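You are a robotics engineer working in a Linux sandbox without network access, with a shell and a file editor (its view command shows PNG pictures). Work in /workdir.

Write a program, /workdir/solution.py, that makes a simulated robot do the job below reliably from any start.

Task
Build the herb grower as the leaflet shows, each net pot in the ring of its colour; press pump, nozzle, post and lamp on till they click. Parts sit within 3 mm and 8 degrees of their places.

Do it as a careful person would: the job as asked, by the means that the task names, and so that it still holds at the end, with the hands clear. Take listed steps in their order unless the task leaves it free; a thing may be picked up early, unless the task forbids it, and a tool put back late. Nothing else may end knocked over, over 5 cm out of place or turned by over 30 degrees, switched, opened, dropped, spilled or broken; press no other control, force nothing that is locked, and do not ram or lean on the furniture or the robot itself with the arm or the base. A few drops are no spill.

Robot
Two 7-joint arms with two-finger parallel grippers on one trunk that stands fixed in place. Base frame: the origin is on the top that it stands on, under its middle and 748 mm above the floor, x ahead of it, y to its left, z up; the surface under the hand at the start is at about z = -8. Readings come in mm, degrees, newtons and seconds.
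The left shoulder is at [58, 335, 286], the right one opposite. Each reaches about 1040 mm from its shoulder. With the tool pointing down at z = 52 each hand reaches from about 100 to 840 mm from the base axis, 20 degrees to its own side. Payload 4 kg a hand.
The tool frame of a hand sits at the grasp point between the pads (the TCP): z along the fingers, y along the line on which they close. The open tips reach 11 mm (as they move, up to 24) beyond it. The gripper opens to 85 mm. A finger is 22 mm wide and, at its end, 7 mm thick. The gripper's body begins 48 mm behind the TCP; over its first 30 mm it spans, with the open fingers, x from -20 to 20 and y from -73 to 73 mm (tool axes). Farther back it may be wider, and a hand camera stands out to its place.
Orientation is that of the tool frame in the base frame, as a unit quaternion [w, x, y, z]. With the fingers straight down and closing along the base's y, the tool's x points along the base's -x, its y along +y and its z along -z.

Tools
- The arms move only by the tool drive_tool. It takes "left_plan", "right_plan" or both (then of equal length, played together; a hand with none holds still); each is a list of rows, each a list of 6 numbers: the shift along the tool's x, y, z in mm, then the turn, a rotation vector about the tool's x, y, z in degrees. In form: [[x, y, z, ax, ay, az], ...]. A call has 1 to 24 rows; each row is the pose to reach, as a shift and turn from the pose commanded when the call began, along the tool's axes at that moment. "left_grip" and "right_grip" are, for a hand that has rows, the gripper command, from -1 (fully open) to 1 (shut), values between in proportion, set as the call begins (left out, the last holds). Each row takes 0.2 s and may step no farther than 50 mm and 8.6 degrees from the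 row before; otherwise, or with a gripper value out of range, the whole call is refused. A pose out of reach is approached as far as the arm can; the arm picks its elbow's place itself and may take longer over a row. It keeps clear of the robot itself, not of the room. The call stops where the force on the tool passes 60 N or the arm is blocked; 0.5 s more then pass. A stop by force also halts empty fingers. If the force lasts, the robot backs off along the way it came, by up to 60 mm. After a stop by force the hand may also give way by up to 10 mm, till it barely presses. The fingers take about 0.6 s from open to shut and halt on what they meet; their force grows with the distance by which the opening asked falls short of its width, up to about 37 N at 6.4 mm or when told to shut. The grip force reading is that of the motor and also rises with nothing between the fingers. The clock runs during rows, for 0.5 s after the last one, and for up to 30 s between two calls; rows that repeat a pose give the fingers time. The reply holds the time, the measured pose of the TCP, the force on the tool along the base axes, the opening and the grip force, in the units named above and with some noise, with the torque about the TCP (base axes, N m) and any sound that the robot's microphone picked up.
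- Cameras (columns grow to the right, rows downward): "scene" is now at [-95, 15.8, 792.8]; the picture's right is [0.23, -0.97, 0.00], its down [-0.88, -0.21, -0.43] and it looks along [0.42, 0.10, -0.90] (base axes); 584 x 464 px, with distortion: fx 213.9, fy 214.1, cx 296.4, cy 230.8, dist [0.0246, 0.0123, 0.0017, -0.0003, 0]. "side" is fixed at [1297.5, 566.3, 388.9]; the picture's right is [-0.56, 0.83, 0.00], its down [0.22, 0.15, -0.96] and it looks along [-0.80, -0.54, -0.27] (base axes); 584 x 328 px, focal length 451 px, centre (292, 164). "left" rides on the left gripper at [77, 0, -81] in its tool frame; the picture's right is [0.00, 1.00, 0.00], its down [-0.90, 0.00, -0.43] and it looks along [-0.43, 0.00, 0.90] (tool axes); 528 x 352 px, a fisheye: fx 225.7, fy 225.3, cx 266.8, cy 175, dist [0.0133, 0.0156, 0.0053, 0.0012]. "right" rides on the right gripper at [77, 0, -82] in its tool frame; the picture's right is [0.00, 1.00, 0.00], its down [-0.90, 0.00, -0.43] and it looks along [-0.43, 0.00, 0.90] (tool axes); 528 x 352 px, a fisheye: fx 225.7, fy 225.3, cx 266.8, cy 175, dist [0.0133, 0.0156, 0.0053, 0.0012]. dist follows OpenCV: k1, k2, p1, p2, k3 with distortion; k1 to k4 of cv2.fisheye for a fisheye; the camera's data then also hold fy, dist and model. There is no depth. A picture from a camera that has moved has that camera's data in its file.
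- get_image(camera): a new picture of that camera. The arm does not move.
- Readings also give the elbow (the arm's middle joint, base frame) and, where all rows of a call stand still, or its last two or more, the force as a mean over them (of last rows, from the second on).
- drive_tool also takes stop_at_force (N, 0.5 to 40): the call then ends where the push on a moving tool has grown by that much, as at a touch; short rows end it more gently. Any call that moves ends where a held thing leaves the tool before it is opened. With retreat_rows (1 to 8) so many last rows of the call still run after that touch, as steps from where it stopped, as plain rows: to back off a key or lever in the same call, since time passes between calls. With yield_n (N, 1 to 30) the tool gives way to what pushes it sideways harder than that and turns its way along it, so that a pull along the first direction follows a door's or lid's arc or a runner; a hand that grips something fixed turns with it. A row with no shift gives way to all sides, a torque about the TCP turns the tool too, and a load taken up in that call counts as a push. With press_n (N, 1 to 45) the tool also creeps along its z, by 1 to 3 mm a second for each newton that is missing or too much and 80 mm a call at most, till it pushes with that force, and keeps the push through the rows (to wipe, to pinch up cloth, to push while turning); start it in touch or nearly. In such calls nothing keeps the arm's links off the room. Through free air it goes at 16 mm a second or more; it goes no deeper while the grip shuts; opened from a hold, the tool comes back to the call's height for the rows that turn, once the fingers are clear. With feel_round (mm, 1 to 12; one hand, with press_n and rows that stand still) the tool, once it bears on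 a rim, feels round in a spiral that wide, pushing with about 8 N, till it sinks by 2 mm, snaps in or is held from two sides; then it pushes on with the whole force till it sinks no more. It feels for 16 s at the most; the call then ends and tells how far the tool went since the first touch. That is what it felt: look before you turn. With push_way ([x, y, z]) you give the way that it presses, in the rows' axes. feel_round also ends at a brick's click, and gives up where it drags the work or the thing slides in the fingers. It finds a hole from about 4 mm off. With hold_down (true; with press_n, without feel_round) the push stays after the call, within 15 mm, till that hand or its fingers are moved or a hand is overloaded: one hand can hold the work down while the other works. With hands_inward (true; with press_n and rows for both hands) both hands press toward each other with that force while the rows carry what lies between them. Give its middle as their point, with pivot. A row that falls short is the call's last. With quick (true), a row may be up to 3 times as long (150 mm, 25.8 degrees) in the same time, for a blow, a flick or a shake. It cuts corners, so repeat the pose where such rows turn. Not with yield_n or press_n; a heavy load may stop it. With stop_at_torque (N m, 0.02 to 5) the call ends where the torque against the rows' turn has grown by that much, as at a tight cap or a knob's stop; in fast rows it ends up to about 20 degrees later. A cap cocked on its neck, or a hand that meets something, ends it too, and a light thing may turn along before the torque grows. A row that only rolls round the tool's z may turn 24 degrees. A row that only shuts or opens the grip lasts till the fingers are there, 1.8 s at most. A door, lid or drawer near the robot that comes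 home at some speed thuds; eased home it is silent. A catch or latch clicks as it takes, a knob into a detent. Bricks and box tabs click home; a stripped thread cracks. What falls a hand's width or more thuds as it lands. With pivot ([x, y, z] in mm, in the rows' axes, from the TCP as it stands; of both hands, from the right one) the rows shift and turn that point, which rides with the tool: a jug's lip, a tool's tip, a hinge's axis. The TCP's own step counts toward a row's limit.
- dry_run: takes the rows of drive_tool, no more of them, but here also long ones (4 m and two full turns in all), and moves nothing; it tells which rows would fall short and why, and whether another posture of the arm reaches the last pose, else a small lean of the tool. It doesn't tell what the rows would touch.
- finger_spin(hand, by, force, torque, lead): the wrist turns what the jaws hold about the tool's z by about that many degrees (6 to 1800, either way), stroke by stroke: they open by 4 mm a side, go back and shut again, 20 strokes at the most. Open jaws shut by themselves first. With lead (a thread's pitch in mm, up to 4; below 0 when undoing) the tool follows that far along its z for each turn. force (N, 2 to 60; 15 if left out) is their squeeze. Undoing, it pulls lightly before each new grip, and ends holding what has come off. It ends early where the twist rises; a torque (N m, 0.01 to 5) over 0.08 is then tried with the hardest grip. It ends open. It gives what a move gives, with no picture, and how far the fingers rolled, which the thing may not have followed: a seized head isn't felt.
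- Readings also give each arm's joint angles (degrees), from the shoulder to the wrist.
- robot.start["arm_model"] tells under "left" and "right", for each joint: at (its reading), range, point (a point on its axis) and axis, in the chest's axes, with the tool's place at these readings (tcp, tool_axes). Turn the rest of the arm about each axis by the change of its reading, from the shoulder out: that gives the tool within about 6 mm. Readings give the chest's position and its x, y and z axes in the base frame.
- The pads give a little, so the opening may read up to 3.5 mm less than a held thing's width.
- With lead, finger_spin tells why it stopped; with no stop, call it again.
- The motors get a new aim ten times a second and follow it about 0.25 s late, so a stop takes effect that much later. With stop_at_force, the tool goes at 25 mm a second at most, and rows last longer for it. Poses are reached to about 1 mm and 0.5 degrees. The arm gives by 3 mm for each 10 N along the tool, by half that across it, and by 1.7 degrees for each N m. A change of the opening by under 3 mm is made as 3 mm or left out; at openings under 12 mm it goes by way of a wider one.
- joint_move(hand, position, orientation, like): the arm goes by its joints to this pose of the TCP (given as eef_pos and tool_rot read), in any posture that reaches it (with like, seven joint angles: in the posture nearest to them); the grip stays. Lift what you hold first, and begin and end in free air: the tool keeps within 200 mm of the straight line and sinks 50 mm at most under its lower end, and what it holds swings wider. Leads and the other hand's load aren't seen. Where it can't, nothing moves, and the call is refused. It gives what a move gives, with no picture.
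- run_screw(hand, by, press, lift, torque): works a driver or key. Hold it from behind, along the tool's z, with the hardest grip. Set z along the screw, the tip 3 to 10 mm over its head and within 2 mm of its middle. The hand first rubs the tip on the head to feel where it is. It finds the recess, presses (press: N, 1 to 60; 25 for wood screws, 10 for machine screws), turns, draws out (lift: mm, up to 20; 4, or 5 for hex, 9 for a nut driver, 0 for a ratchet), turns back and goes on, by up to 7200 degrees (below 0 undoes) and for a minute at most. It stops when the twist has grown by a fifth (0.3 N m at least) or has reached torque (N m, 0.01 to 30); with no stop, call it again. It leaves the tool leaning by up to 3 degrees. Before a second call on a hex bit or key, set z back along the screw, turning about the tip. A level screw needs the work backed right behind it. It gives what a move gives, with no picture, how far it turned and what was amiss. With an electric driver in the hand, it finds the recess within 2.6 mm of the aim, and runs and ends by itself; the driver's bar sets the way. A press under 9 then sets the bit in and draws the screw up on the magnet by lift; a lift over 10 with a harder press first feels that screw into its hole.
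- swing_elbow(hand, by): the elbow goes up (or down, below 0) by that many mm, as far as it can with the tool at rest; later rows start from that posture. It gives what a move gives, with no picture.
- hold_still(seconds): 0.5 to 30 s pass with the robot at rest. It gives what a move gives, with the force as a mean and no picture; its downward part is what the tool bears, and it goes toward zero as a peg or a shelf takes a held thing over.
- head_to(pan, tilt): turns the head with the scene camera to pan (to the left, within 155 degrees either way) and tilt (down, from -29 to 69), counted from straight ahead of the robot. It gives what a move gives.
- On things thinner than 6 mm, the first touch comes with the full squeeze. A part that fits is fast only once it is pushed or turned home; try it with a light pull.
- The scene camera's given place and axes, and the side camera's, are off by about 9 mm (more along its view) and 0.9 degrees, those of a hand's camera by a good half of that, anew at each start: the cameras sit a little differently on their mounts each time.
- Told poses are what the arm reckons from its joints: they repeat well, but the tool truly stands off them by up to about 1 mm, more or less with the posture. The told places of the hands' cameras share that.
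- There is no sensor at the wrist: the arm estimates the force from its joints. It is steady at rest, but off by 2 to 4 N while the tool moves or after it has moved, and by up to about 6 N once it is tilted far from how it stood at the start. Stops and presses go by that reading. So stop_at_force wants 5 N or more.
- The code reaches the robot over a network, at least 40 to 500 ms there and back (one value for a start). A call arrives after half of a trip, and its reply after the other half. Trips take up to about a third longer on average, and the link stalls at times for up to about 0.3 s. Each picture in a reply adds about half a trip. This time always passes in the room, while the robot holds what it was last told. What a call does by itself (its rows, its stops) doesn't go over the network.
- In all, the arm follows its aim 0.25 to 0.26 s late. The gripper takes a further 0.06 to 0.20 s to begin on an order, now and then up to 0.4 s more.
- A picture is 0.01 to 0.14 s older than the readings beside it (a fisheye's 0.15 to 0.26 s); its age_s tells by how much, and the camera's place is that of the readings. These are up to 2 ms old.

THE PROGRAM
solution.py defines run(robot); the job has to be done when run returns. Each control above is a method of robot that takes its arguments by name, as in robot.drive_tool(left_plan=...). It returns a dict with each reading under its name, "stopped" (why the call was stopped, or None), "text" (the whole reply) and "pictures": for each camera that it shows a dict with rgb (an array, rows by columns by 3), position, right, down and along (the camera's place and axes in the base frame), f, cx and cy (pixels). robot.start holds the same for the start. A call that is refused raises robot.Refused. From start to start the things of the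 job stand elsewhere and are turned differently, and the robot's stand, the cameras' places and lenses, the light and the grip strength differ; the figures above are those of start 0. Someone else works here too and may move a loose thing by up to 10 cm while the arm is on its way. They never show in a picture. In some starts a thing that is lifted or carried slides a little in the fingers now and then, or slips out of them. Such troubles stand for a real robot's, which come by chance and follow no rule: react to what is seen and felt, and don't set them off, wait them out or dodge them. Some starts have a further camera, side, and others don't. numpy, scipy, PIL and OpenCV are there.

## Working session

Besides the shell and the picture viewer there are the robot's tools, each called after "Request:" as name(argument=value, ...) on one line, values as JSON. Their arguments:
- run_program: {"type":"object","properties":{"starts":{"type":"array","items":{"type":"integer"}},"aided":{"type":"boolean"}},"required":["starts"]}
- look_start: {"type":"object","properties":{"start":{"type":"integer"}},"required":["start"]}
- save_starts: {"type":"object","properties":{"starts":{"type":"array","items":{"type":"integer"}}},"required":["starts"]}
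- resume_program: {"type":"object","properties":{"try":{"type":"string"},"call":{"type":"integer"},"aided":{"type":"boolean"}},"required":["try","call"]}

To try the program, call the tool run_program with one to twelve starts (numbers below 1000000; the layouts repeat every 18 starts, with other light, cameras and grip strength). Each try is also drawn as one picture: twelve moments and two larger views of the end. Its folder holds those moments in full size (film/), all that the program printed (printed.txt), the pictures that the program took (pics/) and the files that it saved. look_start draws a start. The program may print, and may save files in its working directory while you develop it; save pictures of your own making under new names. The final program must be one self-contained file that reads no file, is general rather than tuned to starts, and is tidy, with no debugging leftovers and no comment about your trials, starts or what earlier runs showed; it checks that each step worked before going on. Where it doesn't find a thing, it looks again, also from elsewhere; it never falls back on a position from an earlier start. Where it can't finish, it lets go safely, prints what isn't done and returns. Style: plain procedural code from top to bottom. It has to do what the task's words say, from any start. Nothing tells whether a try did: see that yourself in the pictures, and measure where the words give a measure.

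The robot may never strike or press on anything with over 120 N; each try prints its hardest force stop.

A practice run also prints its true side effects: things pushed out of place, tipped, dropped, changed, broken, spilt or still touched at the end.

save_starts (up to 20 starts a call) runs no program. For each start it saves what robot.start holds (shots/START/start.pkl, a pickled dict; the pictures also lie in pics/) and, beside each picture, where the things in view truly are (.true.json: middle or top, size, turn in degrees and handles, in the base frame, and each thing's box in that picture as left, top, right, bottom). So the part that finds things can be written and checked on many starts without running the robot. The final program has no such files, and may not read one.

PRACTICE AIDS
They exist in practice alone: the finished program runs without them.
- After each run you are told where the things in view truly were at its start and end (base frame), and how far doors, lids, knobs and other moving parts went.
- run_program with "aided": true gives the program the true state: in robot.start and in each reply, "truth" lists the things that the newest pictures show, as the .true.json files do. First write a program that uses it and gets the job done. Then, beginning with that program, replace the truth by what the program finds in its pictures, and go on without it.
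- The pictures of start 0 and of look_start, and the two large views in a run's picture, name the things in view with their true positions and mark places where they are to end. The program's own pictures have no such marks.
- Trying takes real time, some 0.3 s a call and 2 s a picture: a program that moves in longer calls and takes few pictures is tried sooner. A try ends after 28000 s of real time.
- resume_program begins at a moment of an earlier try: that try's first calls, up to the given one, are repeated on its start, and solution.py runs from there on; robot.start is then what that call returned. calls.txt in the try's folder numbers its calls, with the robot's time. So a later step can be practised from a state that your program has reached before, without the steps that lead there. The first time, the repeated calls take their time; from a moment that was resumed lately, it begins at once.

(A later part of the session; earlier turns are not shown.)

```bash
cd /workdir && ls && wc -l src/*.py && cat src/a_geometry.py src/b_models.py src/c_motion.py
```

```text
base0.py
core0.py
data
dev
ed.py
geo.py
lib.py
meas.py
mk.py
mont.py
off.py
old
pics
runs
shots
sol.py
solution.py
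src
start0
t1.py
t2.py
t3.py
t4.py
t5.py
t6.py
t7.py
v
   75 src/a_geometry.py
  153 src/b_models.py
  103 src/c_motion.py
  212 src/d_edges.py
  174 src/e_find.py
  181 src/f_plan.py
  301 src/g_skills.py
   51 src/h_main.py
 1250 total
"""Builds the herb grower of the leaflet.

Every part has a small solid model. The hand cameras find the parts by colour and fit the
models to the edges in their pictures. Each step then plans a grip that clears the
neighbours, measures the held part against its seat, sets it in by touch and looks at the
result. Lengths are in mm, angles in degrees, poses are 4 x 4 matrices in the base frame.
"""
from types import SimpleNamespace

import cv2
import numpy as np
from numpy.linalg import inv, norm
from scipy import ndimage
from scipy.spatial import cKDTree
from scipy.spatial.transform import Rotation

world = SimpleNamespace()       # the robot, its last reply and all that is known of the scene
UP = np.array([0.0, 0.0, 1.0])


# ---------------------------------------------------------------- geometry

def unit(v):
    return v / np.maximum(norm(v, axis=-1, keepdims=True), 1e-9)


def dot(a, b):
    return (a * b).sum(-1)


def angle(a, b):
    return np.degrees(np.arccos(np.clip(dot(a, b), -1, 1)))


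def frame(position=(0, 0, 0), rotation=np.eye(3)):
    pose = np.eye(4)
    pose[:3, :3], pose[:3, 3] = rotation, position
    return pose


def turn(axis, degrees):
    return frame(rotation=Rotation.from_euler(axis, degrees, degrees=True).as_matrix())


def apply(pose, points):
    return np.asarray(points, float) @ pose[:3, :3].T + pose[:3, 3]


def raised(pose, height):
    return frame(height * UP) @ pose


def nudged(pose, step):
    """The pose shifted by step[:3] and turned about its origin by step[3:] (radians)."""
    return frame(pose[:3, 3] + step[:3], Rotation.from_rotvec(step[3:]).as_matrix() @ pose[:3, :3])


def apart(a, b):
    return norm(a[:3, 3] - b[:3, 3])


def swing_between(a, b):
    """The shortest turn from direction a to direction b, as a rotation vector."""
    return unit(np.cross(a, b)) * np.radians(angle(a, b))


def pointing(position, yaw, tilt=0):
    """A tool pose with the fingers down and the camera's side toward yaw, tilted that way."""
    return frame(position) @ turn('z', yaw) @ turn('x', 180) @ turn('y', tilt)


def grid(*axes):
    return np.stack(np.meshgrid(*axes, indexing='ij'), -1).reshape(-1, len(axes)).astype(float)


# ---------------------------------------------------------------- models of the parts

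def outline(level, at):
    """The corners of a level: (z, radius), (z, half x, half y) or these and a shift in y."""
    if len(level) == 2:
        turns = np.arange(24) * np.pi / 12
        corners = 1.005 * level[1] * np.c_[np.cos(turns), np.sin(turns)]
    else:
        corners = np.array([[1, -1], [1, 1], [-1, 1], [-1, -1]]) * level[1:3] + (0, sum(level[3:]))
    return np.c_[corners + at, np.full(len(corners), level[0])]


def body(colour, levels, at=(0, 0), rims=None, sides=True):
    """A stack of convex slices. Its edges are the rims of the levels and the upright sides."""
    corners = np.array([outline(level, at) for level in levels])
    following = np.roll(corners, -1, 1)
    along = following - corners
    normals = unit(np.cross(along[:-1] + along[1:], np.diff(corners, axis=0)))
    lid = np.broadcast_to(UP, corners[:1].shape)
    faces = np.r_[-lid, normals, lid]
    edges = np.stack([corners, following, faces[:-1], faces[1:]], 2)
    edges = edges if rims is None else edges[list(rims)]
    if sides:
        edges = np.r_[edges, np.stack([corners[:-1], corners[1:], np.roll(normals, 1, 1), normals], 2)]
    solids = [np.r_[np.c_[n, dot(n, c)], [[0, 0, -1, -low[0]], [0, 0, 1, high[0]]]]
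              for n, c, low, high in zip(normals, corners, levels, levels[1:]) if high[0] > low[0]]
    middles = (corners + following) / 2
    hubs = np.broadcast_to(middles.mean(1, keepdims=True), middles.shape)
    middles = np.r_[hubs[:1], middles, hubs[-1:]]
    skin = np.stack([(middles[:-1] + middles[1:]) / 2, faces], 2)
    return SimpleNamespace(colour=colour, edges=edges.reshape(-1, 4, 3), solids=solids, line=0,
                           skin=skin.reshape(-1, 2, 3), corners=corners.reshape(-1, 3))


def mark(colour, level, at=(0, 0), line=0):
    """A flat outline that faces up: a step in colour, or a bright (1) or dark (-1) line."""
    corners = outline(level, at)
    up = np.broadcast_to(UP, corners.shape)
    return SimpleNamespace(colour=colour, solids=[], line=line, corners=corners,
                           edges=np.stack([corners, np.roll(corners, -1, 0), up, up / 2], 1),
                           skin=np.stack([corners, up], 1))


def shape(pieces, spacing=2, luma=1.0, tint=None):
    """Joins pieces to a model.

    luma is how much brightness counts beside hue at its edges. With tint, only its outline
    is used, where that mix of red, green and blue drops.
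    """
    edges = np.concatenate([piece.edges for piece in pieces])
    counts = np.maximum(1, np.round(norm(edges[:, 1] - edges[:, 0], axis=1) / spacing)).astype(int)
    along = np.concatenate([(np.arange(count) + 0.5) / count for count in counts])[:, None]
    start, end, left, right = np.moveaxis(np.repeat(edges, counts, 0), 1, 0)
    lines = np.concatenate([[piece.line] * len(piece.edges) for piece in pieces])
    corners = np.concatenate([piece.corners for piece in pieces])
    centre = (corners.min(0) + corners.max(0)) / 2
    radius = norm(corners - centre, axis=1).max()
    colours = dict.fromkeys(piece.colour for piece in pieces if piece.colour)
    return SimpleNamespace(
        points=start + (end - start) * along, tangents=unit(end - start), left=left, right=right,
        sharp=dot(left, right) < 0.6, line=np.repeat(lines, counts), luma=luma, tint=tint,
        solids=[solid for piece in pieces for solid in piece.solids],
        bulk=[solid for p in pieces if p.colour in (None, pieces[0].colour) for solid in p.solids],
        skins={c: np.concatenate([p.skin for p in pieces if p.colour == c]) for c in colours},
        corners=corners, centre=centre, radius=radius, large=radius > 50)


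RINGS = {'purple': (-60, 35), 'red': (60, 35), 'green': (-60, -27), 'yellow': (60, -27)}
FLOAT_AT, FILTER_AT, CAP_AT, POST_AT = (0, 44), (-37.5, 0), (0, -36), (0, 85)
FLOOR, DECK_TOP = 3, 71

SHAPES = {
    'leaflet': shape([body('white', [(2, 210, 1), (259, 210, 1, 148)]),
                      body(None, [(0, 200, 95, 100), (250, 200, 20, 170)], rims=(), sides=False)], 10),
    'tank': shape([body('teal', [(0, 100, 70), (FLOOR, 100, 70)], rims=(), sides=False),
                   body('teal', [(0, 16.5, 14), (61.5, 16.5, 14)], POST_AT),
                   mark(None, (24.4, 16), FLOAT_AT, 1), mark(None, (11.3, 23, 18), line=1),
                   mark(None, (61.5, 14.8, 11.9), POST_AT, 1)]
                  + [body('teal', [(0, x, y), (68, x, y)], (s * (100 - x), s * (70 - y)), sides=False)
                     for x, y in ((100, 1.5), (1.5, 70)) for s in (-1, 1)], 4, tint=(-2.5, 2.5, 0)),
    'deck': shape([body('white', [(8, 100, 70), (11, 100, 70)], rims=(1,), sides=False),
                   body(None, [(0, 96, 66), (8, 96, 66)], rims=(), sides=False),
                   body('teal', [(11, 5, 19.5), (27, 5, 19.5)], (0, 6.4)),
                   mark(None, (11, 5.5), FLOAT_AT), mark(None, (11, 12.7), CAP_AT)]
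                  + [mark(None, (11, 15.7), at) for at in RINGS.values()]
                  + [mark(None, (11, 24.4), at, -1) for at in RINGS.values()], 4),
    'lamp': shape([body('teal', [(0, 85, 25), (14.4, 85, 25)], (0, -82)),
                   body('teal', [(6.6, 12, 24), (21.1, 12, 24)], (0, -33.5)),
                   body('teal', [(0, 12.2, 9.6), (22.4, 12.2, 9.6)])], 3, 0.3),
    'post': shape([body('metal', [(0, 13, 10), (177, 13, 10)]),
                   body('dark', [(177, 9, 6), (193.6, 9, 6)])], 3),
    'pump': shape([body('dark', [(0, 21, 16), (30.6, 21, 16)]), body('dark', [(30.6, 4.5), (43, 4.5)])]),
    'filter': shape([body('blue', [(0, 9, 17), (32, 9, 17)])]),
    'nozzle': shape([body('orange', [(0, 9.1), (14.8, 9.1), (14.8, 14), (22.6, 14)])]),
    'cap': shape([body('dark', [(0, 11.5), (7.9, 12), (7.9, 17), (19.5, 17)])]),
    'float': shape([body('white', [(0, 12), (3, 13.4), (21.6, 13.4), (21.6, 3.1), (66, 3.1)]),
                    body('red', [(66, 4), (80, 4)])]),
    'pellet': shape([body('brown', [(0, 8.5), (24, 11.4), (50.7, 11.3)])]),
    'dome': shape([body('white', [(0, 21.1), (19.4, 21), (26.1, 19.5), (31, 12.3)])], 2, 0.5),
    **{colour + ' pot': shape([body(colour, [(0, 12), (31.6, 15.3), (31.6, 20.9), (34.7, 20.9),
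                                             (34.7, 17.3), (42.4, 17.3), (43.8, 16.1)]),
                               mark(None, (43.8, 13.1))]) for colour in RINGS}}


def tip_reach(gap):
    """How far the finger tips stand beyond the TCP at this opening."""
    return np.sqrt(57.5 ** 2 - (gap / 2 - 5.7) ** 2) - 33.1


def hand_boxes(gap):
    """The hand as boxes in the tool frame: the ranges of x, y and z. The pads come first."""
    g, t = gap / 2, tip_reach(gap)
    finger = [(11, g, g + 7.5, t - 38, t), (7, g + 7.5, g + 12.5, t - 40, t - 6),
              (19.5, g, g + 14, t - 62, t - 38), (13.5, g, g + 32, t - 62, t - 44)]
    boxes = [[(-x, x), sorted((s * near, s * far)), (back, front)]
             for x, near, far, back, front in finger for s in (-1, 1)]
    return boxes + [[(-20, 20), (-56 - g / 2.5, 56 + g / 2.5), (-100, -52)],
                    [(-45, 45), (-45, 45), (-150, -72)], [(35, 102), (-25, 25), (-125, -68)],
                    [(-62, 55), (-55, 55), (-360, -135)]]


def fingers_shape(gap):
    """What the hand's own camera sees of it. Only the pads' far edges and tips serve as edges."""
    model = shape([body(None, [(level, np.ptp(x) / 2, np.ptp(y) / 2) for level in z],
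                        (np.mean(x), np.mean(y)), rims=(1,) if number < 2 else (), sides=number < 2)
                   for number, (x, y, z) in enumerate(hand_boxes(gap)[:9])], tint=(-1, 0, 1))
    model.left[model.points[:, 0] > 5] = 0
    return model


def entry(solids, starts, ends, grow=0.0):
    """The share of each line from start to end at which it enters a solid; inf if it doesn't."""
    first = np.full(len(ends), np.inf)
    for planes in solids:
        outside = starts @ planes[:, :3].T - planes[:, 3] - grow
        nearing = (starts - ends) @ planes[:, :3].T + 1e-9
        crossing = outside / nearing
        enters = np.where(nearing > 0, crossing, 0).max(1, initial=0)
        leaves = np.where(nearing < 0, crossing, 1).min(1, initial=1)
        first = np.where(enters < leaves, np.minimum(first, enters), first)
    return first


def tops(solids, pose, places):
    """The height of the solids' top over each place (x, y); -inf beside them."""
    starts, ends = [apply(inv(pose), np.c_[places, np.full(len(places), z)]) for z in (500, -500)]
    return 500 - 1000 * entry(solids, starts, ends)


def middle(thing):
    return apply(thing.pose, SHAPES[thing.kind].centre)


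# ---------------------------------------------------------------- arms

SIDES = {'left': 1, 'right': -1}
UPPER_ARM, FOREARM, WRIST_TO_TCP = 420.8, 314.4, 309.5


def tool_pose(hand):
    w, x, y, z = world.reply[hand + '_tool_rot']
    return frame(world.reply[hand + '_eef_pos'], Rotation.from_quat([x, y, z, w]).as_matrix())


def opening(hand):
    return world.reply[hand + '_finger_gap']


def force(hand):
    return np.array(world.reply[hand + '_force'], float)


def posture(hand, poses):
    """How the arm stands at these tool poses with its elbow up."""
    shoulder = np.array([60, 330 * SIDES[hand], 286.0])
    x, y, z, tcp = np.moveaxis(np.asarray(poses)[..., :3, :], -1, 0)
    wrist = tcp - WRIST_TO_TCP * z
    span, way = norm(wrist - shoulder, axis=-1), unit(wrist - shoulder)
    reach = np.clip(span, 120, 734)[..., None]
    along = (UPPER_ARM ** 2 - FOREARM ** 2 + reach ** 2) / (2 * reach)
    side = unit(np.cross(UP, way))
    elbow = shoulder + along * way + np.sqrt(UPPER_ARM ** 2 - along ** 2) * np.cross(way, side)
    fore = unit(wrist - elbow)
    return SimpleNamespace(
        span=span, elbow=elbow, wrist=wrist, bend=angle(fore, z),
        out=norm((wrist - shoulder)[..., :2], axis=-1),
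        flank=np.degrees(np.arctan2(dot(z, side), dot(z, np.cross(side, fore)))),
        roll=-np.degrees(np.arctan2(dot(fore, y), dot(fore, x))))


def strain(hand, poses):
    """0 where the arm stands at ease, 1 and more where it comes too near a limit."""
    arm = posture(hand, poses)
    return np.max([(arm.span - 660) / 62, (340 - arm.span) / 60, (220 - arm.out) / 90,
                   (arm.bend - 98) / 13, (32 - arm.bend) / 15, (abs(arm.flank) - 80) / 40,
                   (abs(arm.roll) - 105) / 52], axis=0).clip(0)


def glide(hand, start, end, step=45):
    """Rows from pose to pose, turning the way round that the wrist allows."""
    swings = [swing_between(-UP, pose[:3, 2]) for pose in (start, end)]
    xs = [Rotation.from_rotvec(-s).apply(pose[:3, 0]) for s, pose in zip(swings, (start, end))]
    first, last = [np.degrees(np.arctan2(x[1], x[0])) for x in xs]
    ways = []
    for extra in (0, -360, 360):
        spin = (last - first + 180) % 360 - 180 + extra
        turning = abs(spin) + np.degrees(norm(swings[1] - swings[0]))
        count = int(max(apart(start, end) / step, turning / 8.3)) + 1
        parts = np.r_[np.arange(0.5, count), count] / count
        rows = [nudged(pointing(start[:3, 3], first + spin * f),
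                       np.r_[(end - start)[:3, 3] * f, swings[0] * (1 - f) + swings[1] * f])
                for f in parts]
        if extra == 0 and turning < 15 and apart(start, end) < 200:
            return rows
        roll = world.reply[hand + '_joint angles'][6] * SIDES[hand]
        roll = np.unwrap(np.r_[roll, posture(hand, rows).roll], period=360)
        ways.append((max(abs(roll[-1]), 180), rows))
    return min(ways, key=lambda way: way[0])[1]


def drive(hand, poses, gap=None, **options):
    """Plays the poses as rows, with the fingers set to gap. False if the call was stopped."""
    if gap is not None:
        options[hand + '_grip'] = float(np.clip(1 - gap / 42.5, -1, 1))
    start = tool_pose(hand)
    for first in range(0, len(poses), 24):
        steps = inv(start) @ np.array(poses[first:first + 24])
        rows = np.c_[steps[:, :3, 3], Rotation.from_matrix(steps[:, :3, :3]).as_rotvec(degrees=True)]
        world.reply = world.robot.drive_tool(**{hand + '_plan': rows.tolist()}, **options)
        world.sounds += str(world.reply.get('heard') or '')
        if world.reply['stopped']:
            return False
        start = start @ steps[-1]
    return True


def move(hand, pose, gap=None, step=45):
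    """A straight move through free air that ends at rest. True if the tool got there."""
    done = drive(hand, glide(hand, tool_pose(hand), pose, step) + [pose], gap)
    return done and apart(tool_pose(hand), pose) < 8


def set_fingers(hand, gap):
    drive(hand, [tool_pose(hand)], gap)


def lift_elbow(hand):
    """Brings the elbow back to the top of its circle, where posture() expects it."""
    off = posture(hand, tool_pose(hand)).elbow - world.reply[hand + '_elbow']
    if norm(off) > 70 and off[2] > 4:
        try:
            world.reply = world.robot.swing_elbow(hand=hand, by=float(off[2] + 15))
        except world.robot.Refused:
            pass
```

```bash
cd /workdir && cat src/d_edges.py src/e_find.py
```

```text
# ---------------------------------------------------------------- pictures and model fitting

WOOD = np.array([165.0, 133.0, 100.0])      # pictures are balanced so that the table has this colour
COLOURS = {     # hue, saturation and value after balancing
    'teal': ((85, 180), (0.11, 0.55), (10, 400)), 'green': ((80, 140), (0.36, 2), (25, 400)),
    'blue': ((195, 240), (0.3, 2), (25, 400)), 'purple': ((255, 320), (0.25, 2), (20, 400)),
    'red': ((-20, 13), (0.4, 2), (30, 400)), 'yellow': ((38, 62), (0.55, 2), (40, 400)),
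    'orange': ((16, 33), (0.56, 2), (110, 400)), 'brown': ((10, 25.5), (0.2, 0.6), (20, 140)),
    'dark': ((-99, 400), (-1, 0.24), (-99, 105)), 'white': ((-99, 400), (-1, 0.22), (105, 400)),
    'metal': ((-99, 400), (-1, 0.25), (75, 400)), 'wood': ((24, 40), (0.2, 0.53), (50, 400))}


def make_view(hand, picture, tool, gap):
    axes = Rotation.from_matrix(np.array([picture[k] for k in ('right', 'down', 'along')]).T)
    view = SimpleNamespace(
        hand=hand, rgb=np.asarray(picture['rgb'], np.float32), tool=tool, gap=gap, colours={},
        told=frame(picture['position'], axes.as_matrix()), fingers=fingers_shape(gap),
        focal=np.array([picture['f'], picture['fy']]), dist=np.r_[1, picture['dist']][::-1],
        centre=np.array([picture['cx'], picture['cy']]) - 0.5, light=WOOD[1], loads=[])
    pixels = project(view, grid(range(100, 620, 15), range(-500, 500, 15), [world.table]))
    rgb = sample(view.rgb, pixels[None])
    hue, saturation, value = cv2.cvtColor(rgb, cv2.COLOR_RGB2HSV)[0].T
    wood = in_picture(view, pixels) & (abs(hue - 32) < 16) & (abs(saturation - 0.37) < 0.2) & (value > 60)
    if wood.sum() > 30:
        table = np.median(rgb[0, wood], axis=0)
        view.light = table[1]
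        world.casts[hand].append(table / table[1])
    return view


def take_view(hand):
    picture = world.robot.get_image(camera=hand)['pictures'][hand]
    view = make_view(hand, picture, tool_pose(hand), opening(hand))
    if world.held[hand]:
        view.loads = [(SHAPES[world.held[hand].thing.kind], view.tool @ world.held[hand].pose)]
    return view


def balanced(view):
    """The picture as hue, saturation and value, free of the camera's cast and exposure."""
    cast = np.median(world.casts[view.hand] or [WOOD / WOOD[1]], axis=0)
    rgb = cv2.GaussianBlur(view.rgb, (0, 0), 0.7) * np.float32(WOOD / cast / view.light)
    hsv = cv2.cvtColor(rgb, cv2.COLOR_RGB2HSV)
    hsv[..., 0] = (hsv[..., 0] + 30) % 360 - 30
    return hsv


def colour_map(view, colour):
    """How well each pixel fits the colour, from 0 to 255."""
    if not view.colours:
        channels = cv2.split(balanced(view))
        for name, ranges in COLOURS.items():
            fits = [np.minimum(c - low, high - c) / soft
                    for c, (low, high), soft in zip(channels, ranges, (6, 0.1, 30))]
            view.colours[name] = np.uint8(255 * (np.min(fits, axis=0) + 0.5).clip(0, 1))
    return view.colours[colour]


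def camera(view):
    return view.told @ world.mount[view.hand]


def project(view, points):
    local = apply(inv(camera(view)), points)
    aside = np.hypot(local[..., :1], local[..., 1:2]) + 1e-9
    off_axis = np.arctan2(aside, local[..., 2:])
    return local[..., :2] * (off_axis * np.polyval(view.dist, off_axis ** 2) / aside) * view.focal + view.centre


def in_picture(view, pixels):
    inside = ((pixels > 5) & (pixels < np.array(view.rgb.shape[1::-1]) - 6)).all(-1)
    return inside & (norm(pixels - view.centre, axis=-1) < 1.09 * view.focal[0])


def sample(image, pixels, method=cv2.INTER_LINEAR):
    return cv2.remap(image, np.asarray(pixels, np.float32), None, method)


def unhidden(view, points, others):
    """Which points the camera sees past its own fingers and the other things."""
    eye = camera(view)[:3, 3]
    seen = in_picture(view, project(view, points))
    rays = unit(points - eye)
    for model, pose in [(view.fingers, view.tool)] + view.loads + [(SHAPES[o.kind], o.pose) for o in others]:
        toward = apply(pose, model.centre) - eye
        near = seen & (toward @ toward - (rays @ toward) ** 2 < (model.radius + 2) ** 2)
        if near.any():
            back = inv(pose)
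            seen[near] = np.isinf(entry(model.solids, apply(back, eye), apply(back, points[near]), 1.2))
    return seen


def visible_edges(model, pose, view, others):
    """The numbers of the edge points that show in the view. others=None: nothing hides them."""
    eye = apply(inv(pose), camera(view)[:3, 3])
    toward = unit(eye - model.points)
    left, right = dot(toward, model.left), dot(toward, model.right)
    outer = (model.line == 0) & (model.tint is not None)
    index = np.flatnonzero((left * right < 0) | (model.sharp & ~outer & (np.minimum(left, right) > 0.08)))
    ends = (model.points - 200 * outer[:, None] * toward)[index]
    index = index[np.isinf(entry(model.solids, eye, ends, -0.1))]
    return index if others is None else index[unhidden(view, apply(pose, model.points[index]), others)]


def find_edges(model, pose, view, index, reach):
    """Looks across each edge point, up to reach pixels far, for the edge in the picture."""
    points = apply(pose, model.points[index])
    pixels = project(view, points + np.r_[np.zeros((1, 3)), 0.1 * np.eye(3)][:, None])
    slopes = 10 * (pixels[1:] - pixels[0])
    along = unit(np.einsum('jni,nj->ni', slopes, model.tangents[index] @ pose[:3, :3].T))
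    across = along[:, ::-1] * (1, -1)
    gain = np.einsum('ni,jni->nj', across, slopes)
    outward = np.sign(dot(gain, (model.left + model.right)[index] @ pose[:3, :3].T))
    steps = np.arange(-reach - 2.5, reach + 2.6, 0.5)
    spots = pixels[0][:, None] + steps[:, None] * across[:, None]
    rgb = sum(sample(view.rgb, spots + k * along[:, None], cv2.INTER_CUBIC) for k in (-0.7, 0.7)) / 2
    change = (rgb[:, 5:-3] - rgb[:, 3:-5]) / 2 + (rgb[:, 6:-2] - rgb[:, 2:-6]) / 4
    if model.tint is None:
        strength = norm(change - (1 - model.luma) * change.mean(2, keepdims=True), axis=2) / model.luma ** 0.5
    else:
        strength = -outward[:, None] * (change @ model.tint)
    grey = rgb.sum(2)
    ridge = (2 * grey[:, 4:-4] + grey[:, 3:-5] + grey[:, 5:-3]
             - grey[:, :-8] - grey[:, 1:-7] - grey[:, 8:] - grey[:, 7:-1]) / 8
    line = model.line[index, None]
    strength = np.where(line, line * ridge, strength).clip(0)
    before, at, after, steps = strength[:, :-2], strength[:, 1:-1], strength[:, 2:], steps[5:-5]
    merit = ((at >= before) & (at > after)) * np.sqrt(at) * np.exp(-0.85 * (steps / reach) ** 2)
    best = np.arange(len(index)), merit.argmax(1)
    before, at, after, found = before[best], at[best], after[best], merit[best] > 0
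    offset = steps[best[1]] + 0.25 * (before - after) / np.minimum(before - 2 * at + after, -1e-6)
    return SimpleNamespace(points=points, gain=gain, offset=offset * found,
                           weight=found * at ** 2 / (at ** 2 + 10 ** 2),
                           swell=outward * (norm(model.right[index], axis=1) > 0.9))


def trusted(edges, reach):
    return edges.weight / (1 + (edges.offset / (0.4 * reach)) ** 2) ** 2


def fit(kind, pose, views, others, spread, reaches=(4, 3, 2, 2), axes=np.eye(3)):
    """Moves the pose till the model's edges lie on those in the views.

    spread tells how far it may be off along and about the axes, in mm and degrees.
    """
    model = SHAPES[kind]
    hub = frame(model.centre)
    prior = np.diag(np.r_[spread[:3], np.radians(spread[3:]), 0.3].clip(1e-5) ** -2.0)
    indices = [visible_edges(model, pose, view, others) for view in views]
    total = np.zeros(7)
    for reach in reaches:
        matrix, vector = prior.copy(), -prior @ total
        for view, index in zip(views, indices):
            if len(index) > 4:
                edges = find_edges(model, pose, view, index, reach)
                turning = np.cross(edges.points - apply(pose, model.centre), edges.gain)
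                rows = np.c_[edges.gain @ axes, turning @ axes, edges.swell]
                weighted = rows.T * trusted(edges, reach) * min(3, 150 / len(index))
                matrix, vector = matrix + weighted @ rows, vector + weighted @ (edges.offset - total[6] * edges.swell)
        step = np.linalg.solve(matrix, vector)
        total += step
        pose = nudged(pose @ hub, np.r_[axes @ step[:3], axes @ step[3:6]]) @ inv(hub)
    return pose


def calibrate(views, things, reaches):
    """Fits the cameras' mounts, the table's height and the things on it to all views at once."""
    sights = []
    for view in views:
        pads = SimpleNamespace(pose=view.tool)
        sights.append((view, None, pads, view.fingers, visible_edges(view.fingers, view.tool, view, None)))
        for number, thing in enumerate(things):
            model = SHAPES[thing.kind]
            sights.append((view, number, thing, model, visible_edges(model, thing.pose, view, besides(thing))))
    spread = np.r_[np.tile([4, 4, 7, 0.01, 0.01, 0.01], 2), 20, np.tile([20, 20, 0.1], len(things))]
    total = np.zeros(len(spread))
    for reach in reaches:
        matrix, vector = np.diag(spread ** -2.0), -total / spread ** 2
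        for view, number, thing, model, index in sights:
            if len(index) < 8:
                continue
            edges, eye = find_edges(model, thing.pose, view, index, reach), camera(view)
            columns = np.arange(6) + 6 * list(SIDES).index(view.hand)
            rows = -np.c_[edges.gain @ eye[:3, :3], np.cross(edges.points - eye[:3, 3], edges.gain) @ eye[:3, :3]]
            if number is not None:
                columns = np.r_[columns, 13 + 3 * number + np.arange(2), 12, 15 + 3 * number]
                rows = np.c_[rows, edges.gain, np.cross(edges.points - thing.pose[:3, 3], edges.gain)[:, 2]]
            weighted = rows.T * trusted(edges, reach) * (0.3 if number is None else 1)
            matrix[np.ix_(columns, columns)] += weighted @ rows
            vector[columns] += weighted @ edges.offset
        step = np.linalg.solve(matrix, vector)
        total += step
        for hand, change in zip(SIDES, step[:12].reshape(2, 6)):
            world.mount[hand] = world.mount[hand] @ nudged(frame(), change)
        world.table += step[12]
        for thing, (x, y, yaw) in zip(things, step[13:].reshape(-1, 3)):
            thing.pose = nudged(thing.pose, np.array([x, y, step[12], 0, 0, yaw]))


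def calibrate_by_fingers(views):
    """A first correction of each mount, from the pads against the blend of all backgrounds."""
    for hand in SIDES:
        own = [view for view in views if view.hand == hand]
        blend = SimpleNamespace(**{**vars(own[0]), 'rgb': np.median([view.rgb for view in own], axis=0)})
        calibrate([blend], [], (24, 24, 16, 12, 8, 5, 3))


def besides(*things):
    """All things whose place is known, but for these."""
    return [t for t in world.things if t.pose is not None and not any(t is other for other in things)]


# ---------------------------------------------------------------- finding the parts

CELL = 3
MAP_X, MAP_Y = np.arange(0, 1044, CELL), np.arange(-660, 756, CELL)
ROUND = ('nozzle', 'cap', 'float', 'pellet', 'dome', 'pot')
RESTS = {       # the ways in which a part can rest other than upright, as turns about its own axes
    'pump': [('x', 90), ('y', 90), ('x', 133)], 'post': [('x', 90), ('y', 90)],
    'filter': [('y', 90), ('x', 90)], 'nozzle': [('y', 72), ('y', 180)],
    'cap': [('y', 90), ('y', 180)], 'float': [('y', 92)], 'pellet': [('y', 88), ('y', 180)],
    'dome': [('y', 90), ('y', 180)], 'pot': [('y', 74), ('y', 180)]}
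ON_TABLE = np.array([8, 8, 0, 0, 0, 15])
ANYHOW = np.array([8, 8, 4, 6, 6, 15])
FAINT, SEEN, PLAIN = 0.25, 0.38, 0.55       # grades of a match


def family(kind):
    return kind.split()[-1]


def rests(kind):
    return [frame()] + [turn(*way) for way in RESTS.get(family(kind), [])]


def resting(kind, attitude, place, floor):
    """The pose of a part that is turned so, with its middle over place, standing on floor."""
    model = SHAPES[kind]
    x, y = np.asarray(place) - apply(attitude, model.centre)[:2]
    return frame((x, y, floor - apply(attitude, model.corners)[:, 2].min())) @ attitude


def match(kind, pose, views, others):
    """How well edges and colours in the views bear out the pose, from 0 to 1; None if hidden."""
    model = SHAPES[kind]
    marks, ways, shades, whole = [], [], {colour: [] for colour in model.skins}, 0
    for view in views:
        index = visible_edges(model, pose, view, None)
        whole = max(whole, len(index))
        index = index[unhidden(view, apply(pose, model.points[index]), others)]
        if len(index) < 5:
            continue
        edges = find_edges(model, pose, view, index, 2)
        slack = np.hypot(0.7, 0.5 * norm(edges.gain, axis=1))
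        marks += list(edges.weight * np.exp(-0.5 * (edges.offset / slack) ** 2))
        ways += list(unit(edges.gain[:, :2]))
        eye = apply(inv(pose), camera(view)[:3, 3])
        for colour, skin in model.skins.items():
            points = skin[dot(unit(eye - skin[:, 0]), skin[:, 1]) > 0.4, 0]
            points = apply(pose, points[np.isinf(entry(model.solids, eye, points, -0.1))])
            points = points[unhidden(view, points, others)]
            if len(points):
                shades[colour] += list(sample(colour_map(view, colour), project(view, points)[None])[0])
    if len(marks) < max(8, 0.2 * whole):
        return None
    ways, ballast = np.array(ways), 5 * np.eye(2)       # edges of every direction have to agree
    share = np.linalg.det((ways.T * marks) @ ways + np.mean(marks) * ballast) / np.linalg.det(ways.T @ ways + ballast)
    colours = [np.mean(values) / 255 for values in shades.values() if values] or [0.5]
    return float(np.sqrt(share) * min(1, np.mean(colours) / 0.6))


def overhead(views, height):
    """For each colour a map of how well the views agree on it at this height."""
    others, size = besides(), (len(MAP_X), len(MAP_Y))
    points = grid(MAP_X[::4] + 1.5 * CELL, MAP_Y[::4] + 1.5 * CELL, [height])
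    sums, weights = {colour: np.zeros(size, np.float32) for colour in COLOURS}, 0.05
    for view in views:
        weight = unhidden(view, points, others) * (400 / norm(points - camera(view)[:3, 3], axis=1)) ** 3
        coarse = np.float32(np.c_[project(view, points), weight]).reshape(size[0] // 4, -1, 3)
        fine = cv2.resize(coarse, size[::-1])
        pixels, weight = fine[..., :2].copy(), fine[..., 2].copy()
        weights = weights + weight
        for colour in sums:
            sums[colour] += weight * sample(colour_map(view, colour), pixels)
    return {colour: total / weights / 255 for colour, total in sums.items()}


def guesses(kind, attitude, floor, views, maps, count):
    """Poses at which the part's footprint fills a patch of its colour, at count places at most."""
    model = SHAPES[kind]
    half = int(model.radius / CELL) + 9
    steps = CELL * np.arange(-half, half + 1)
    top = tops(model.bulk, resting(kind, attitude, (0, 0), 0), grid(steps, steps)).reshape(len(steps), -1)
    inside = np.isfinite(top)
    rim = ndimage.binary_dilation(inside, iterations=8 if model.large else 4) & ~inside
    stencil = np.float32(inside / inside.sum() - rim / rim.sum())
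    height = 8 * round((floor + min(0.6 * np.percentile(top[inside], 90), 32)) / 8)
    if height not in maps:
        maps[height] = overhead(views, height)
    layer = maps[height][next(iter(model.skins))] ** (3 if model.large else 1.5)
    spins = family(kind) in ROUND and abs(attitude[2, 2]) > 0.99
    yaws = np.arange(0, 360, 360 if spins else 5 if model.large else 15)
    scores = np.zeros((len(yaws), *layer.shape), np.uint8)
    for score, yaw in zip(scores, yaws):
        turned = ndimage.rotate(stencil, yaw, reshape=False, order=1)
        score[:] = 255 * cv2.filter2D(layer, -1, turned, borderType=cv2.BORDER_CONSTANT).clip(0, 1)
    poses, near = [], int(0.6 * model.radius / CELL)
    for _ in range(count):
        corner = np.array(np.unravel_index(scores.argmax(), scores.shape)[1:]).clip(near) - near
        patch = scores[:, corner[0]:corner[0] + 2 * near + 1, corner[1]:corner[1] + 2 * near + 1]
        least = max(30, 0.8 * patch.max())
        while patch.max() > least:
            k, i, j = np.unravel_index(patch.argmax(), patch.shape)
            place = MAP_X[corner[0] + i], MAP_Y[corner[1] + j]
            poses.append(resting(kind, turn('z', yaws[k]) @ attitude, place, floor))
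            patch[abs((yaws - yaws[k] + 180) % 360 - 180) < 40] = 0
        patch[:] = 0
    return poses


def nearest_views(views, point, count):
    showing = [view for view in views if unhidden(view, point[None], [])[0]] or views
    return sorted(showing, key=lambda view: norm(camera(view)[:3, 3] - point))[:count]


def find(kinds, views, upset=False):
    """Looks in the views for those things of these kinds whose place is not known.

    With upset they may lie in any way, also in the tank or on other parts.
    """
    maps = {}
    for kind in dict.fromkeys(kinds):
        missing = [thing for thing in world.things if thing.kind == kind and thing.pose is None]
        model, candidates = SHAPES[kind], []
        floors = [0, 12, DECK_TOP] if upset and not model.large else [0, 60] if upset and kind == 'deck' else [0]
        for number, attitude in enumerate(rests(kind) if missing else []):
            usual = number == 0 or (kind in ('pump', 'post') and number < 3)
            for floor in floors if usual or upset else []:
                for pose in guesses(kind, attitude, world.table + floor, views, maps, len(missing) + 2):
                    near = nearest_views(views, apply(pose, model.centre), 6)
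                    pose = fit(kind, pose, near, besides(), ON_TABLE, (12, 8, 6, 4) if model.large else (5, 3))
                    pose = fit(kind, pose, near, besides(), ANYHOW if upset else ON_TABLE, (4, 3, 2, 2))
                    score = match(kind, pose, near, besides()) or 0
                    candidates.append((score * (1 if usual else 0.92), pose, near))
        for _, pose, near in sorted(candidates, key=lambda candidate: -candidate[0]):
            if missing and not overlaps(kind, pose) and (match(kind, pose, near, besides()) or 0) > FAINT:
                set_pose(missing.pop(), pose)


def best_fit(kind, starts, views, others, spread, axes=np.eye(3)):
    """The match and pose of the best fit; the other starts are tried if the first isn't plain."""
    best = None, starts[0]
    for number, start in enumerate(starts):
        pose = fit(kind, start, views, others, spread, (6, 4, 3, 2, 2), axes)
        score = match(kind, pose, views, others)
        if number == 0 and (score is None or score > PLAIN):
            return score, pose
        if number == 0 or (score or 0) > best[0] + 0.05:
            best = score, pose
    return best


def track(thing, views, spread=(3, 3, 0, 0, 0, 4)):
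    """Follows a thing that is near its last place. True if seen, False if gone, None if hidden."""
    starts = [frame(shift) @ thing.pose for shift in grid((0, -7, 7), (0, -7, 7), [0])]
    score, pose = best_fit(thing.kind, starts, views, besides(thing), np.array(spread))
    if score is not None and score > SEEN:
        set_pose(thing, pose)
    return None if score is None else score > SEEN


def set_pose(thing, pose):
    """Notes where a thing is (None: unknown), and with it all that is built onto it."""
    thing.pose = pose
    if pose is not None:
        thing.last_place = middle(thing)
    for other in world.things:
        if other.seat and other.seat.base is thing:
            set_pose(other, None if pose is None else pose @ other.seat.pose)


def overlaps(kind, pose):
    centre = apply(pose, SHAPES[kind].centre)
    return any(norm(middle(other) - centre) < 20 for other in besides() if not SHAPES[other.kind].large)
```

```bash
cd /workdir && cat src/f_plan.py
```

```text
# ---------------------------------------------------------------- planning grips

GRIPS = {       # yaw, width, point of contact, depth of the tips past it, their lowest z, greatest tilt
    'pump': [(90, 42, (0, 0, 20), 7, 3, 150), (0, 32, (0, 0, 22), 7, 3, 150)],
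    'nozzle': [(0, 28, (0, 0, 19), 9, 2, 30), (0, 28, (0, 0, 18), 3, 0, 180)],
    'float': [(0, 8, (0, 0, 73), 9, 0, 45), (0, 26.8, (0, 0, 13), 4, 2, 120)],
    'filter': [(0, 34, (0, 0, 25), 8, 2, 30), (0, 34, (0, 0, 18), 0, 0, 180), (90, 18, (0, 0, 18), 4, 0, 180)],
    'deck': [(90, 10, (0, 2, 20), 6.5, 13.5, 15)],
    'pot': [(0, 34.6, (0, 0, 39), 3.3, 35.7, 15), (0, 41, (0, 0, 33), 8, 0, 180)],
    'pellet': [(0, 22.6, (0, 0, 46), 5, 40, 30), (0, 22.6, (0, 0, 32), 2, 0, 180)],
    'dome': [(0, 42, (0, 0, 13), 7, 3, 180)],
    'cap': [(0, 34, (0, 0, 14), 4.5, 9.5, 22), (0, 34, (0, 0, 14), 3, 0, 180)],
    'post': [(0, 20, (0, 0, 163), 12, 0, 8), (90, 26, (0, 0, 163), 12, 0, 8),
             (90, 26, (0, 0, 115), 5, 0, 105), (0, 20, (0, 0, 115), 6, 0, 105),
             (90, 26, (0, 0, 135), -1, 0, 75)],
    'lamp': [(90, 24.4, (0, -3, 14), 8, 4, 15)]}
TILTS = (0, 8, 15, 22, 30, 45, 60, 75, 90, 105, 120, 135, 150, 180)
LET_FALL = {'pellet': 3.5}          # let go this far over the seat, as the fingers don't fit in
ROOMS = {1: 5, 2: 3, 3: 1.8, 5: 0.8, 8: 0.3, 13: 0}     # what it costs to have only so much room
MAP_CORNER, MAP_SIZE = np.array([-300, -1000]), (1500, 2000)
REGRIP_COST = 3


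def grips(kind):
    """The ways to hold a part: the tool's pose in the part's frame and the width."""
    ways = []
    for yaw, width, point, depth, lowest, most in GRIPS[family(kind)]:
        for tilt in sorted({sign * tilt for tilt in TILTS if tilt <= most for sign in (-1, 1)}):
            sine, cosine = abs(np.sin(np.radians(tilt))), np.cos(np.radians(tilt))
            above = SHAPES[kind].corners[:, 2].max() - point[2]
            if above * cosine > 50 and above * sine < 55:       # the part's top would meet the palm
                continue
            lift = max(0, lowest + 11 * sine + depth * cosine - point[2])
            for flip in (0, 180) if len(symmetries(kind)) == 1 else (0,):
                pose = raised(pointing(point, yaw + flip, tilt), lift) @ frame((0, 0, depth - tip_reach(width)))
                ways.append(SimpleNamespace(pose=pose, width=width))
    return ways


def symmetries(kind):
    step = 10 if family(kind) in ROUND else 360 if kind in ('deck', 'lamp') else 180
    return np.array([turn('z', yaw) for yaw in range(0, 360, step)])


def hand_points(gap):
    """Points on the surface of the hand, in the tool frame."""
    clouds = []
    for number, box in enumerate(hand_boxes(gap)):
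        spacing = 4.5 if number < 4 else 8 if number < 8 else 14 if number < 11 else 30
        points = grid(*[np.linspace(low, high, int((high - low) / spacing) + 2) for low, high in box])
        clouds.append(points[np.isclose(points[:, :, None], box).any((1, 2))])
    return np.concatenate(clouds)


def height_map(things):
    """The height of whatever stands on each square millimetre of the table."""
    heights = np.full(MAP_SIZE, world.table, np.float32)
    for x, y in [(0, 0), (60, 330), (60, -330)] - MAP_CORNER:       # the robot's own columns
        cv2.circle(heights, (int(y), int(x)), 60, 330, -1)
    for thing in things:
        corners = apply(thing.pose, SHAPES[thing.kind].corners)[:, :2] - MAP_CORNER
        (x0, y0), (x1, y1) = np.clip([corners.min(0), corners.max(0) + 2], 0, MAP_SIZE).astype(int)
        patch = heights[x0:x1, y0:y1]
        places = grid(range(x0, x1), range(y0, y1)) + MAP_CORNER
        patch[:] = np.maximum(patch, tops(SHAPES[thing.kind].solids, thing.pose, places).reshape(patch.shape))
    return heights


def widened(heights, margin):
    form = cv2.MORPH_ELLIPSE if margin < 15 else cv2.MORPH_RECT
    return cv2.dilate(heights, cv2.getStructuringElement(form, (2 * margin + 1,) * 2))


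def sunk(heights, points):
    """How far the deepest of each set of points lies under the height map."""
    cells = (points[..., :2] - MAP_CORNER + 0.5).astype(int).clip(0, np.array(MAP_SIZE) - 1)
    return (heights[cells[..., 0], cells[..., 1]] - points[..., 2]).max(-1)


def rate_poses(heights, tools, widths):
    """For tool poses (..., grips, 4, 4): what each costs either hand, and the room round the fingers."""
    lean = angle(tools[..., :3, 2], -UP)
    usable = (lean < 98) & (abs(tools[..., 2, 1]) < 0.17)
    costs, coarse = [], widened(heights, 55)
    for hand in SIDES:
        effort, arm = strain(hand, tools), posture(hand, tools)
        effort = np.maximum(effort, strain(hand, raised(tools, 100)))
        forearm = np.moveaxis(np.linspace(arm.wrist, arm.elbow, 6), 0, -2) - 60 * UP
        free = usable & (effort < 1) & (sunk(coarse, forearm) < 0)
        costs.append(np.where(free, 3 * effort ** 2 + lean / 40 + 8 * abs(tools[..., 2, 1]), np.inf))
    room, crowding = np.zeros(lean.shape), np.full(lean.shape, np.inf)
    clear = np.isfinite(costs).any(0)
    clouds = {width: hand_points(width + 5) for width in set(widths)}
    for margin, cost in ROOMS.items():
        wide = widened(heights, margin)
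        for index in zip(*np.nonzero(clear)):
            clear[index] = sunk(wide, apply(tools[index], clouds[widths[index[-1]]])) < -1
        room[clear], crowding[clear] = margin, cost
    return np.array(costs) + crowding, room


def free_spots(thing, heights, near):
    """A few roomy places on the table, not far from near."""
    cells = np.ix_(MAP_X - MAP_CORNER[0], MAP_Y - MAP_CORNER[1])
    room = CELL * ndimage.distance_transform_edt(world.table_top & (heights[cells] < world.table + 2)).ravel()
    places = grid(MAP_X, MAP_Y)
    reach = norm(np.c_[places[:, 0] - 60, abs(places[:, 1]) - 330], axis=1)
    merit = room.clip(0, 130) - 0.1 * norm(places - near[:2], axis=1) - 0.5 * (abs(reach - 440) - 100).clip(0)
    merit[room < min(SHAPES[thing.kind].radius, 100) + 20] = -np.inf
    spots = []
    while len(spots) < 4 and np.isfinite(merit.max()):
        spots.append(places[merit.argmax()])
        merit[norm(places - spots[-1], axis=1) < 110] = -np.inf
    return spots


def plan_move(thing, seat, held=None):
    """How to take the thing to its seat, or else to a free spot from which it can go there.

    Without a seat it is only put out of the way. With held it is in that grip already.
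    """
    kind, heights = thing.kind, height_map(besides(thing))
    ways = [SimpleNamespace(pose=inv(held.pose), width=held.width)] if held else grips(kind)
    holds, widths = np.array([way.pose for way in ways]), [way.width for way in ways]

    def rate(poses):
        return rate_poses(heights, np.array(poses)[..., None, :, :] @ holds, widths)

    turns = symmetries(kind)
    if held:
        taking = np.array([[[0 if hand == held.hand else np.inf]] for hand in SIDES])
        take_room = np.zeros((1, 1))
    else:
        taking, take_room = rate(thing.pose @ turns)
        taking += np.array([0.5 * (hand in world.parked) for hand in SIDES])[:, None, None]
    ends, ending, end_room = np.zeros((0, 4, 4)), taking[:, :0], take_room[:0]
    if seat:
        ends = raised(seat.base.pose @ seat.pose, LET_FALL.get(kind, 0)) @ turns
        ending, end_room = rate(ends)
        lean = angle(holds[:, :3, 2], -UP)
        ending += np.where(lean < 32, lean / 15, np.inf)
    seats = len(ends)

    def total():
        return taking.min(1, keepdims=True) + ending

    spots = free_spots(thing, heights, thing.last_place)
    if spots and total().min(initial=np.inf) > REGRIP_COST + 1:
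        stops = np.array([resting(kind, turn('z', yaw) @ attitude, spot, world.table) for spot in spots
                          for attitude in rests(kind)[:2] for yaw in range(0, 360, 30)])
        stops = stops[:, None] @ turns[::max(1, len(turns) // 2)]
        stopping, stop_room = rate(stops)
        lying = 2.0 * (stops[:, :1, 2, 2:3] < 0.9)
        onward, via = ending.min(1, initial=np.inf), stopping + lying
        for _ in range(2 if seat and not held else 0):      # up to two stops on the way
            leaving = (stopping + onward[:, None, None]).min((0, 2, 3))
            via = stopping + lying + REGRIP_COST + leaving[:, None, None]
            onward = np.minimum(onward, via.min((1, 2)))
        ends = np.r_[ends, stops.reshape(-1, 4, 4)]
        ending = np.concatenate([ending, via.reshape(2, -1, len(ways)) + 10 * bool(held)], 1)
        end_room = np.r_[end_room, stop_room.reshape(-1, len(ways))]
    if np.isinf(total()).all():
        return None
    hand, end, way = np.unravel_index(total().argmin(), ending.shape)
    start = taking[hand, :, way].argmin()
    return SimpleNamespace(
        thing=thing, hand=list(SIDES)[hand], grip=turns[start] @ holds[way], width=widths[way],
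        end=ends[end] @ inv(turns[start]), seat=seat if end < seats else None, cost=total().min(),
        take_gap=widths[way] + 5 + take_room[start, way], end_gap=widths[way] + 5 + end_room[end, way])


def safe_heights(hand, poses, gap):
    """The heights of the TCP at which hand and load pass over everything, for each pose."""
    held = world.held[hand]
    points = hand_points(gap)
    if held:
        points = np.r_[points, apply(held.pose, SHAPES[held.thing.kind].points)]
    heights = np.maximum(widened(height_map(besides()), 16) + 14, world.table + 88)
    return np.array([pose[2, 3] + sunk(heights, apply(pose, points)) for pose in poses])
```

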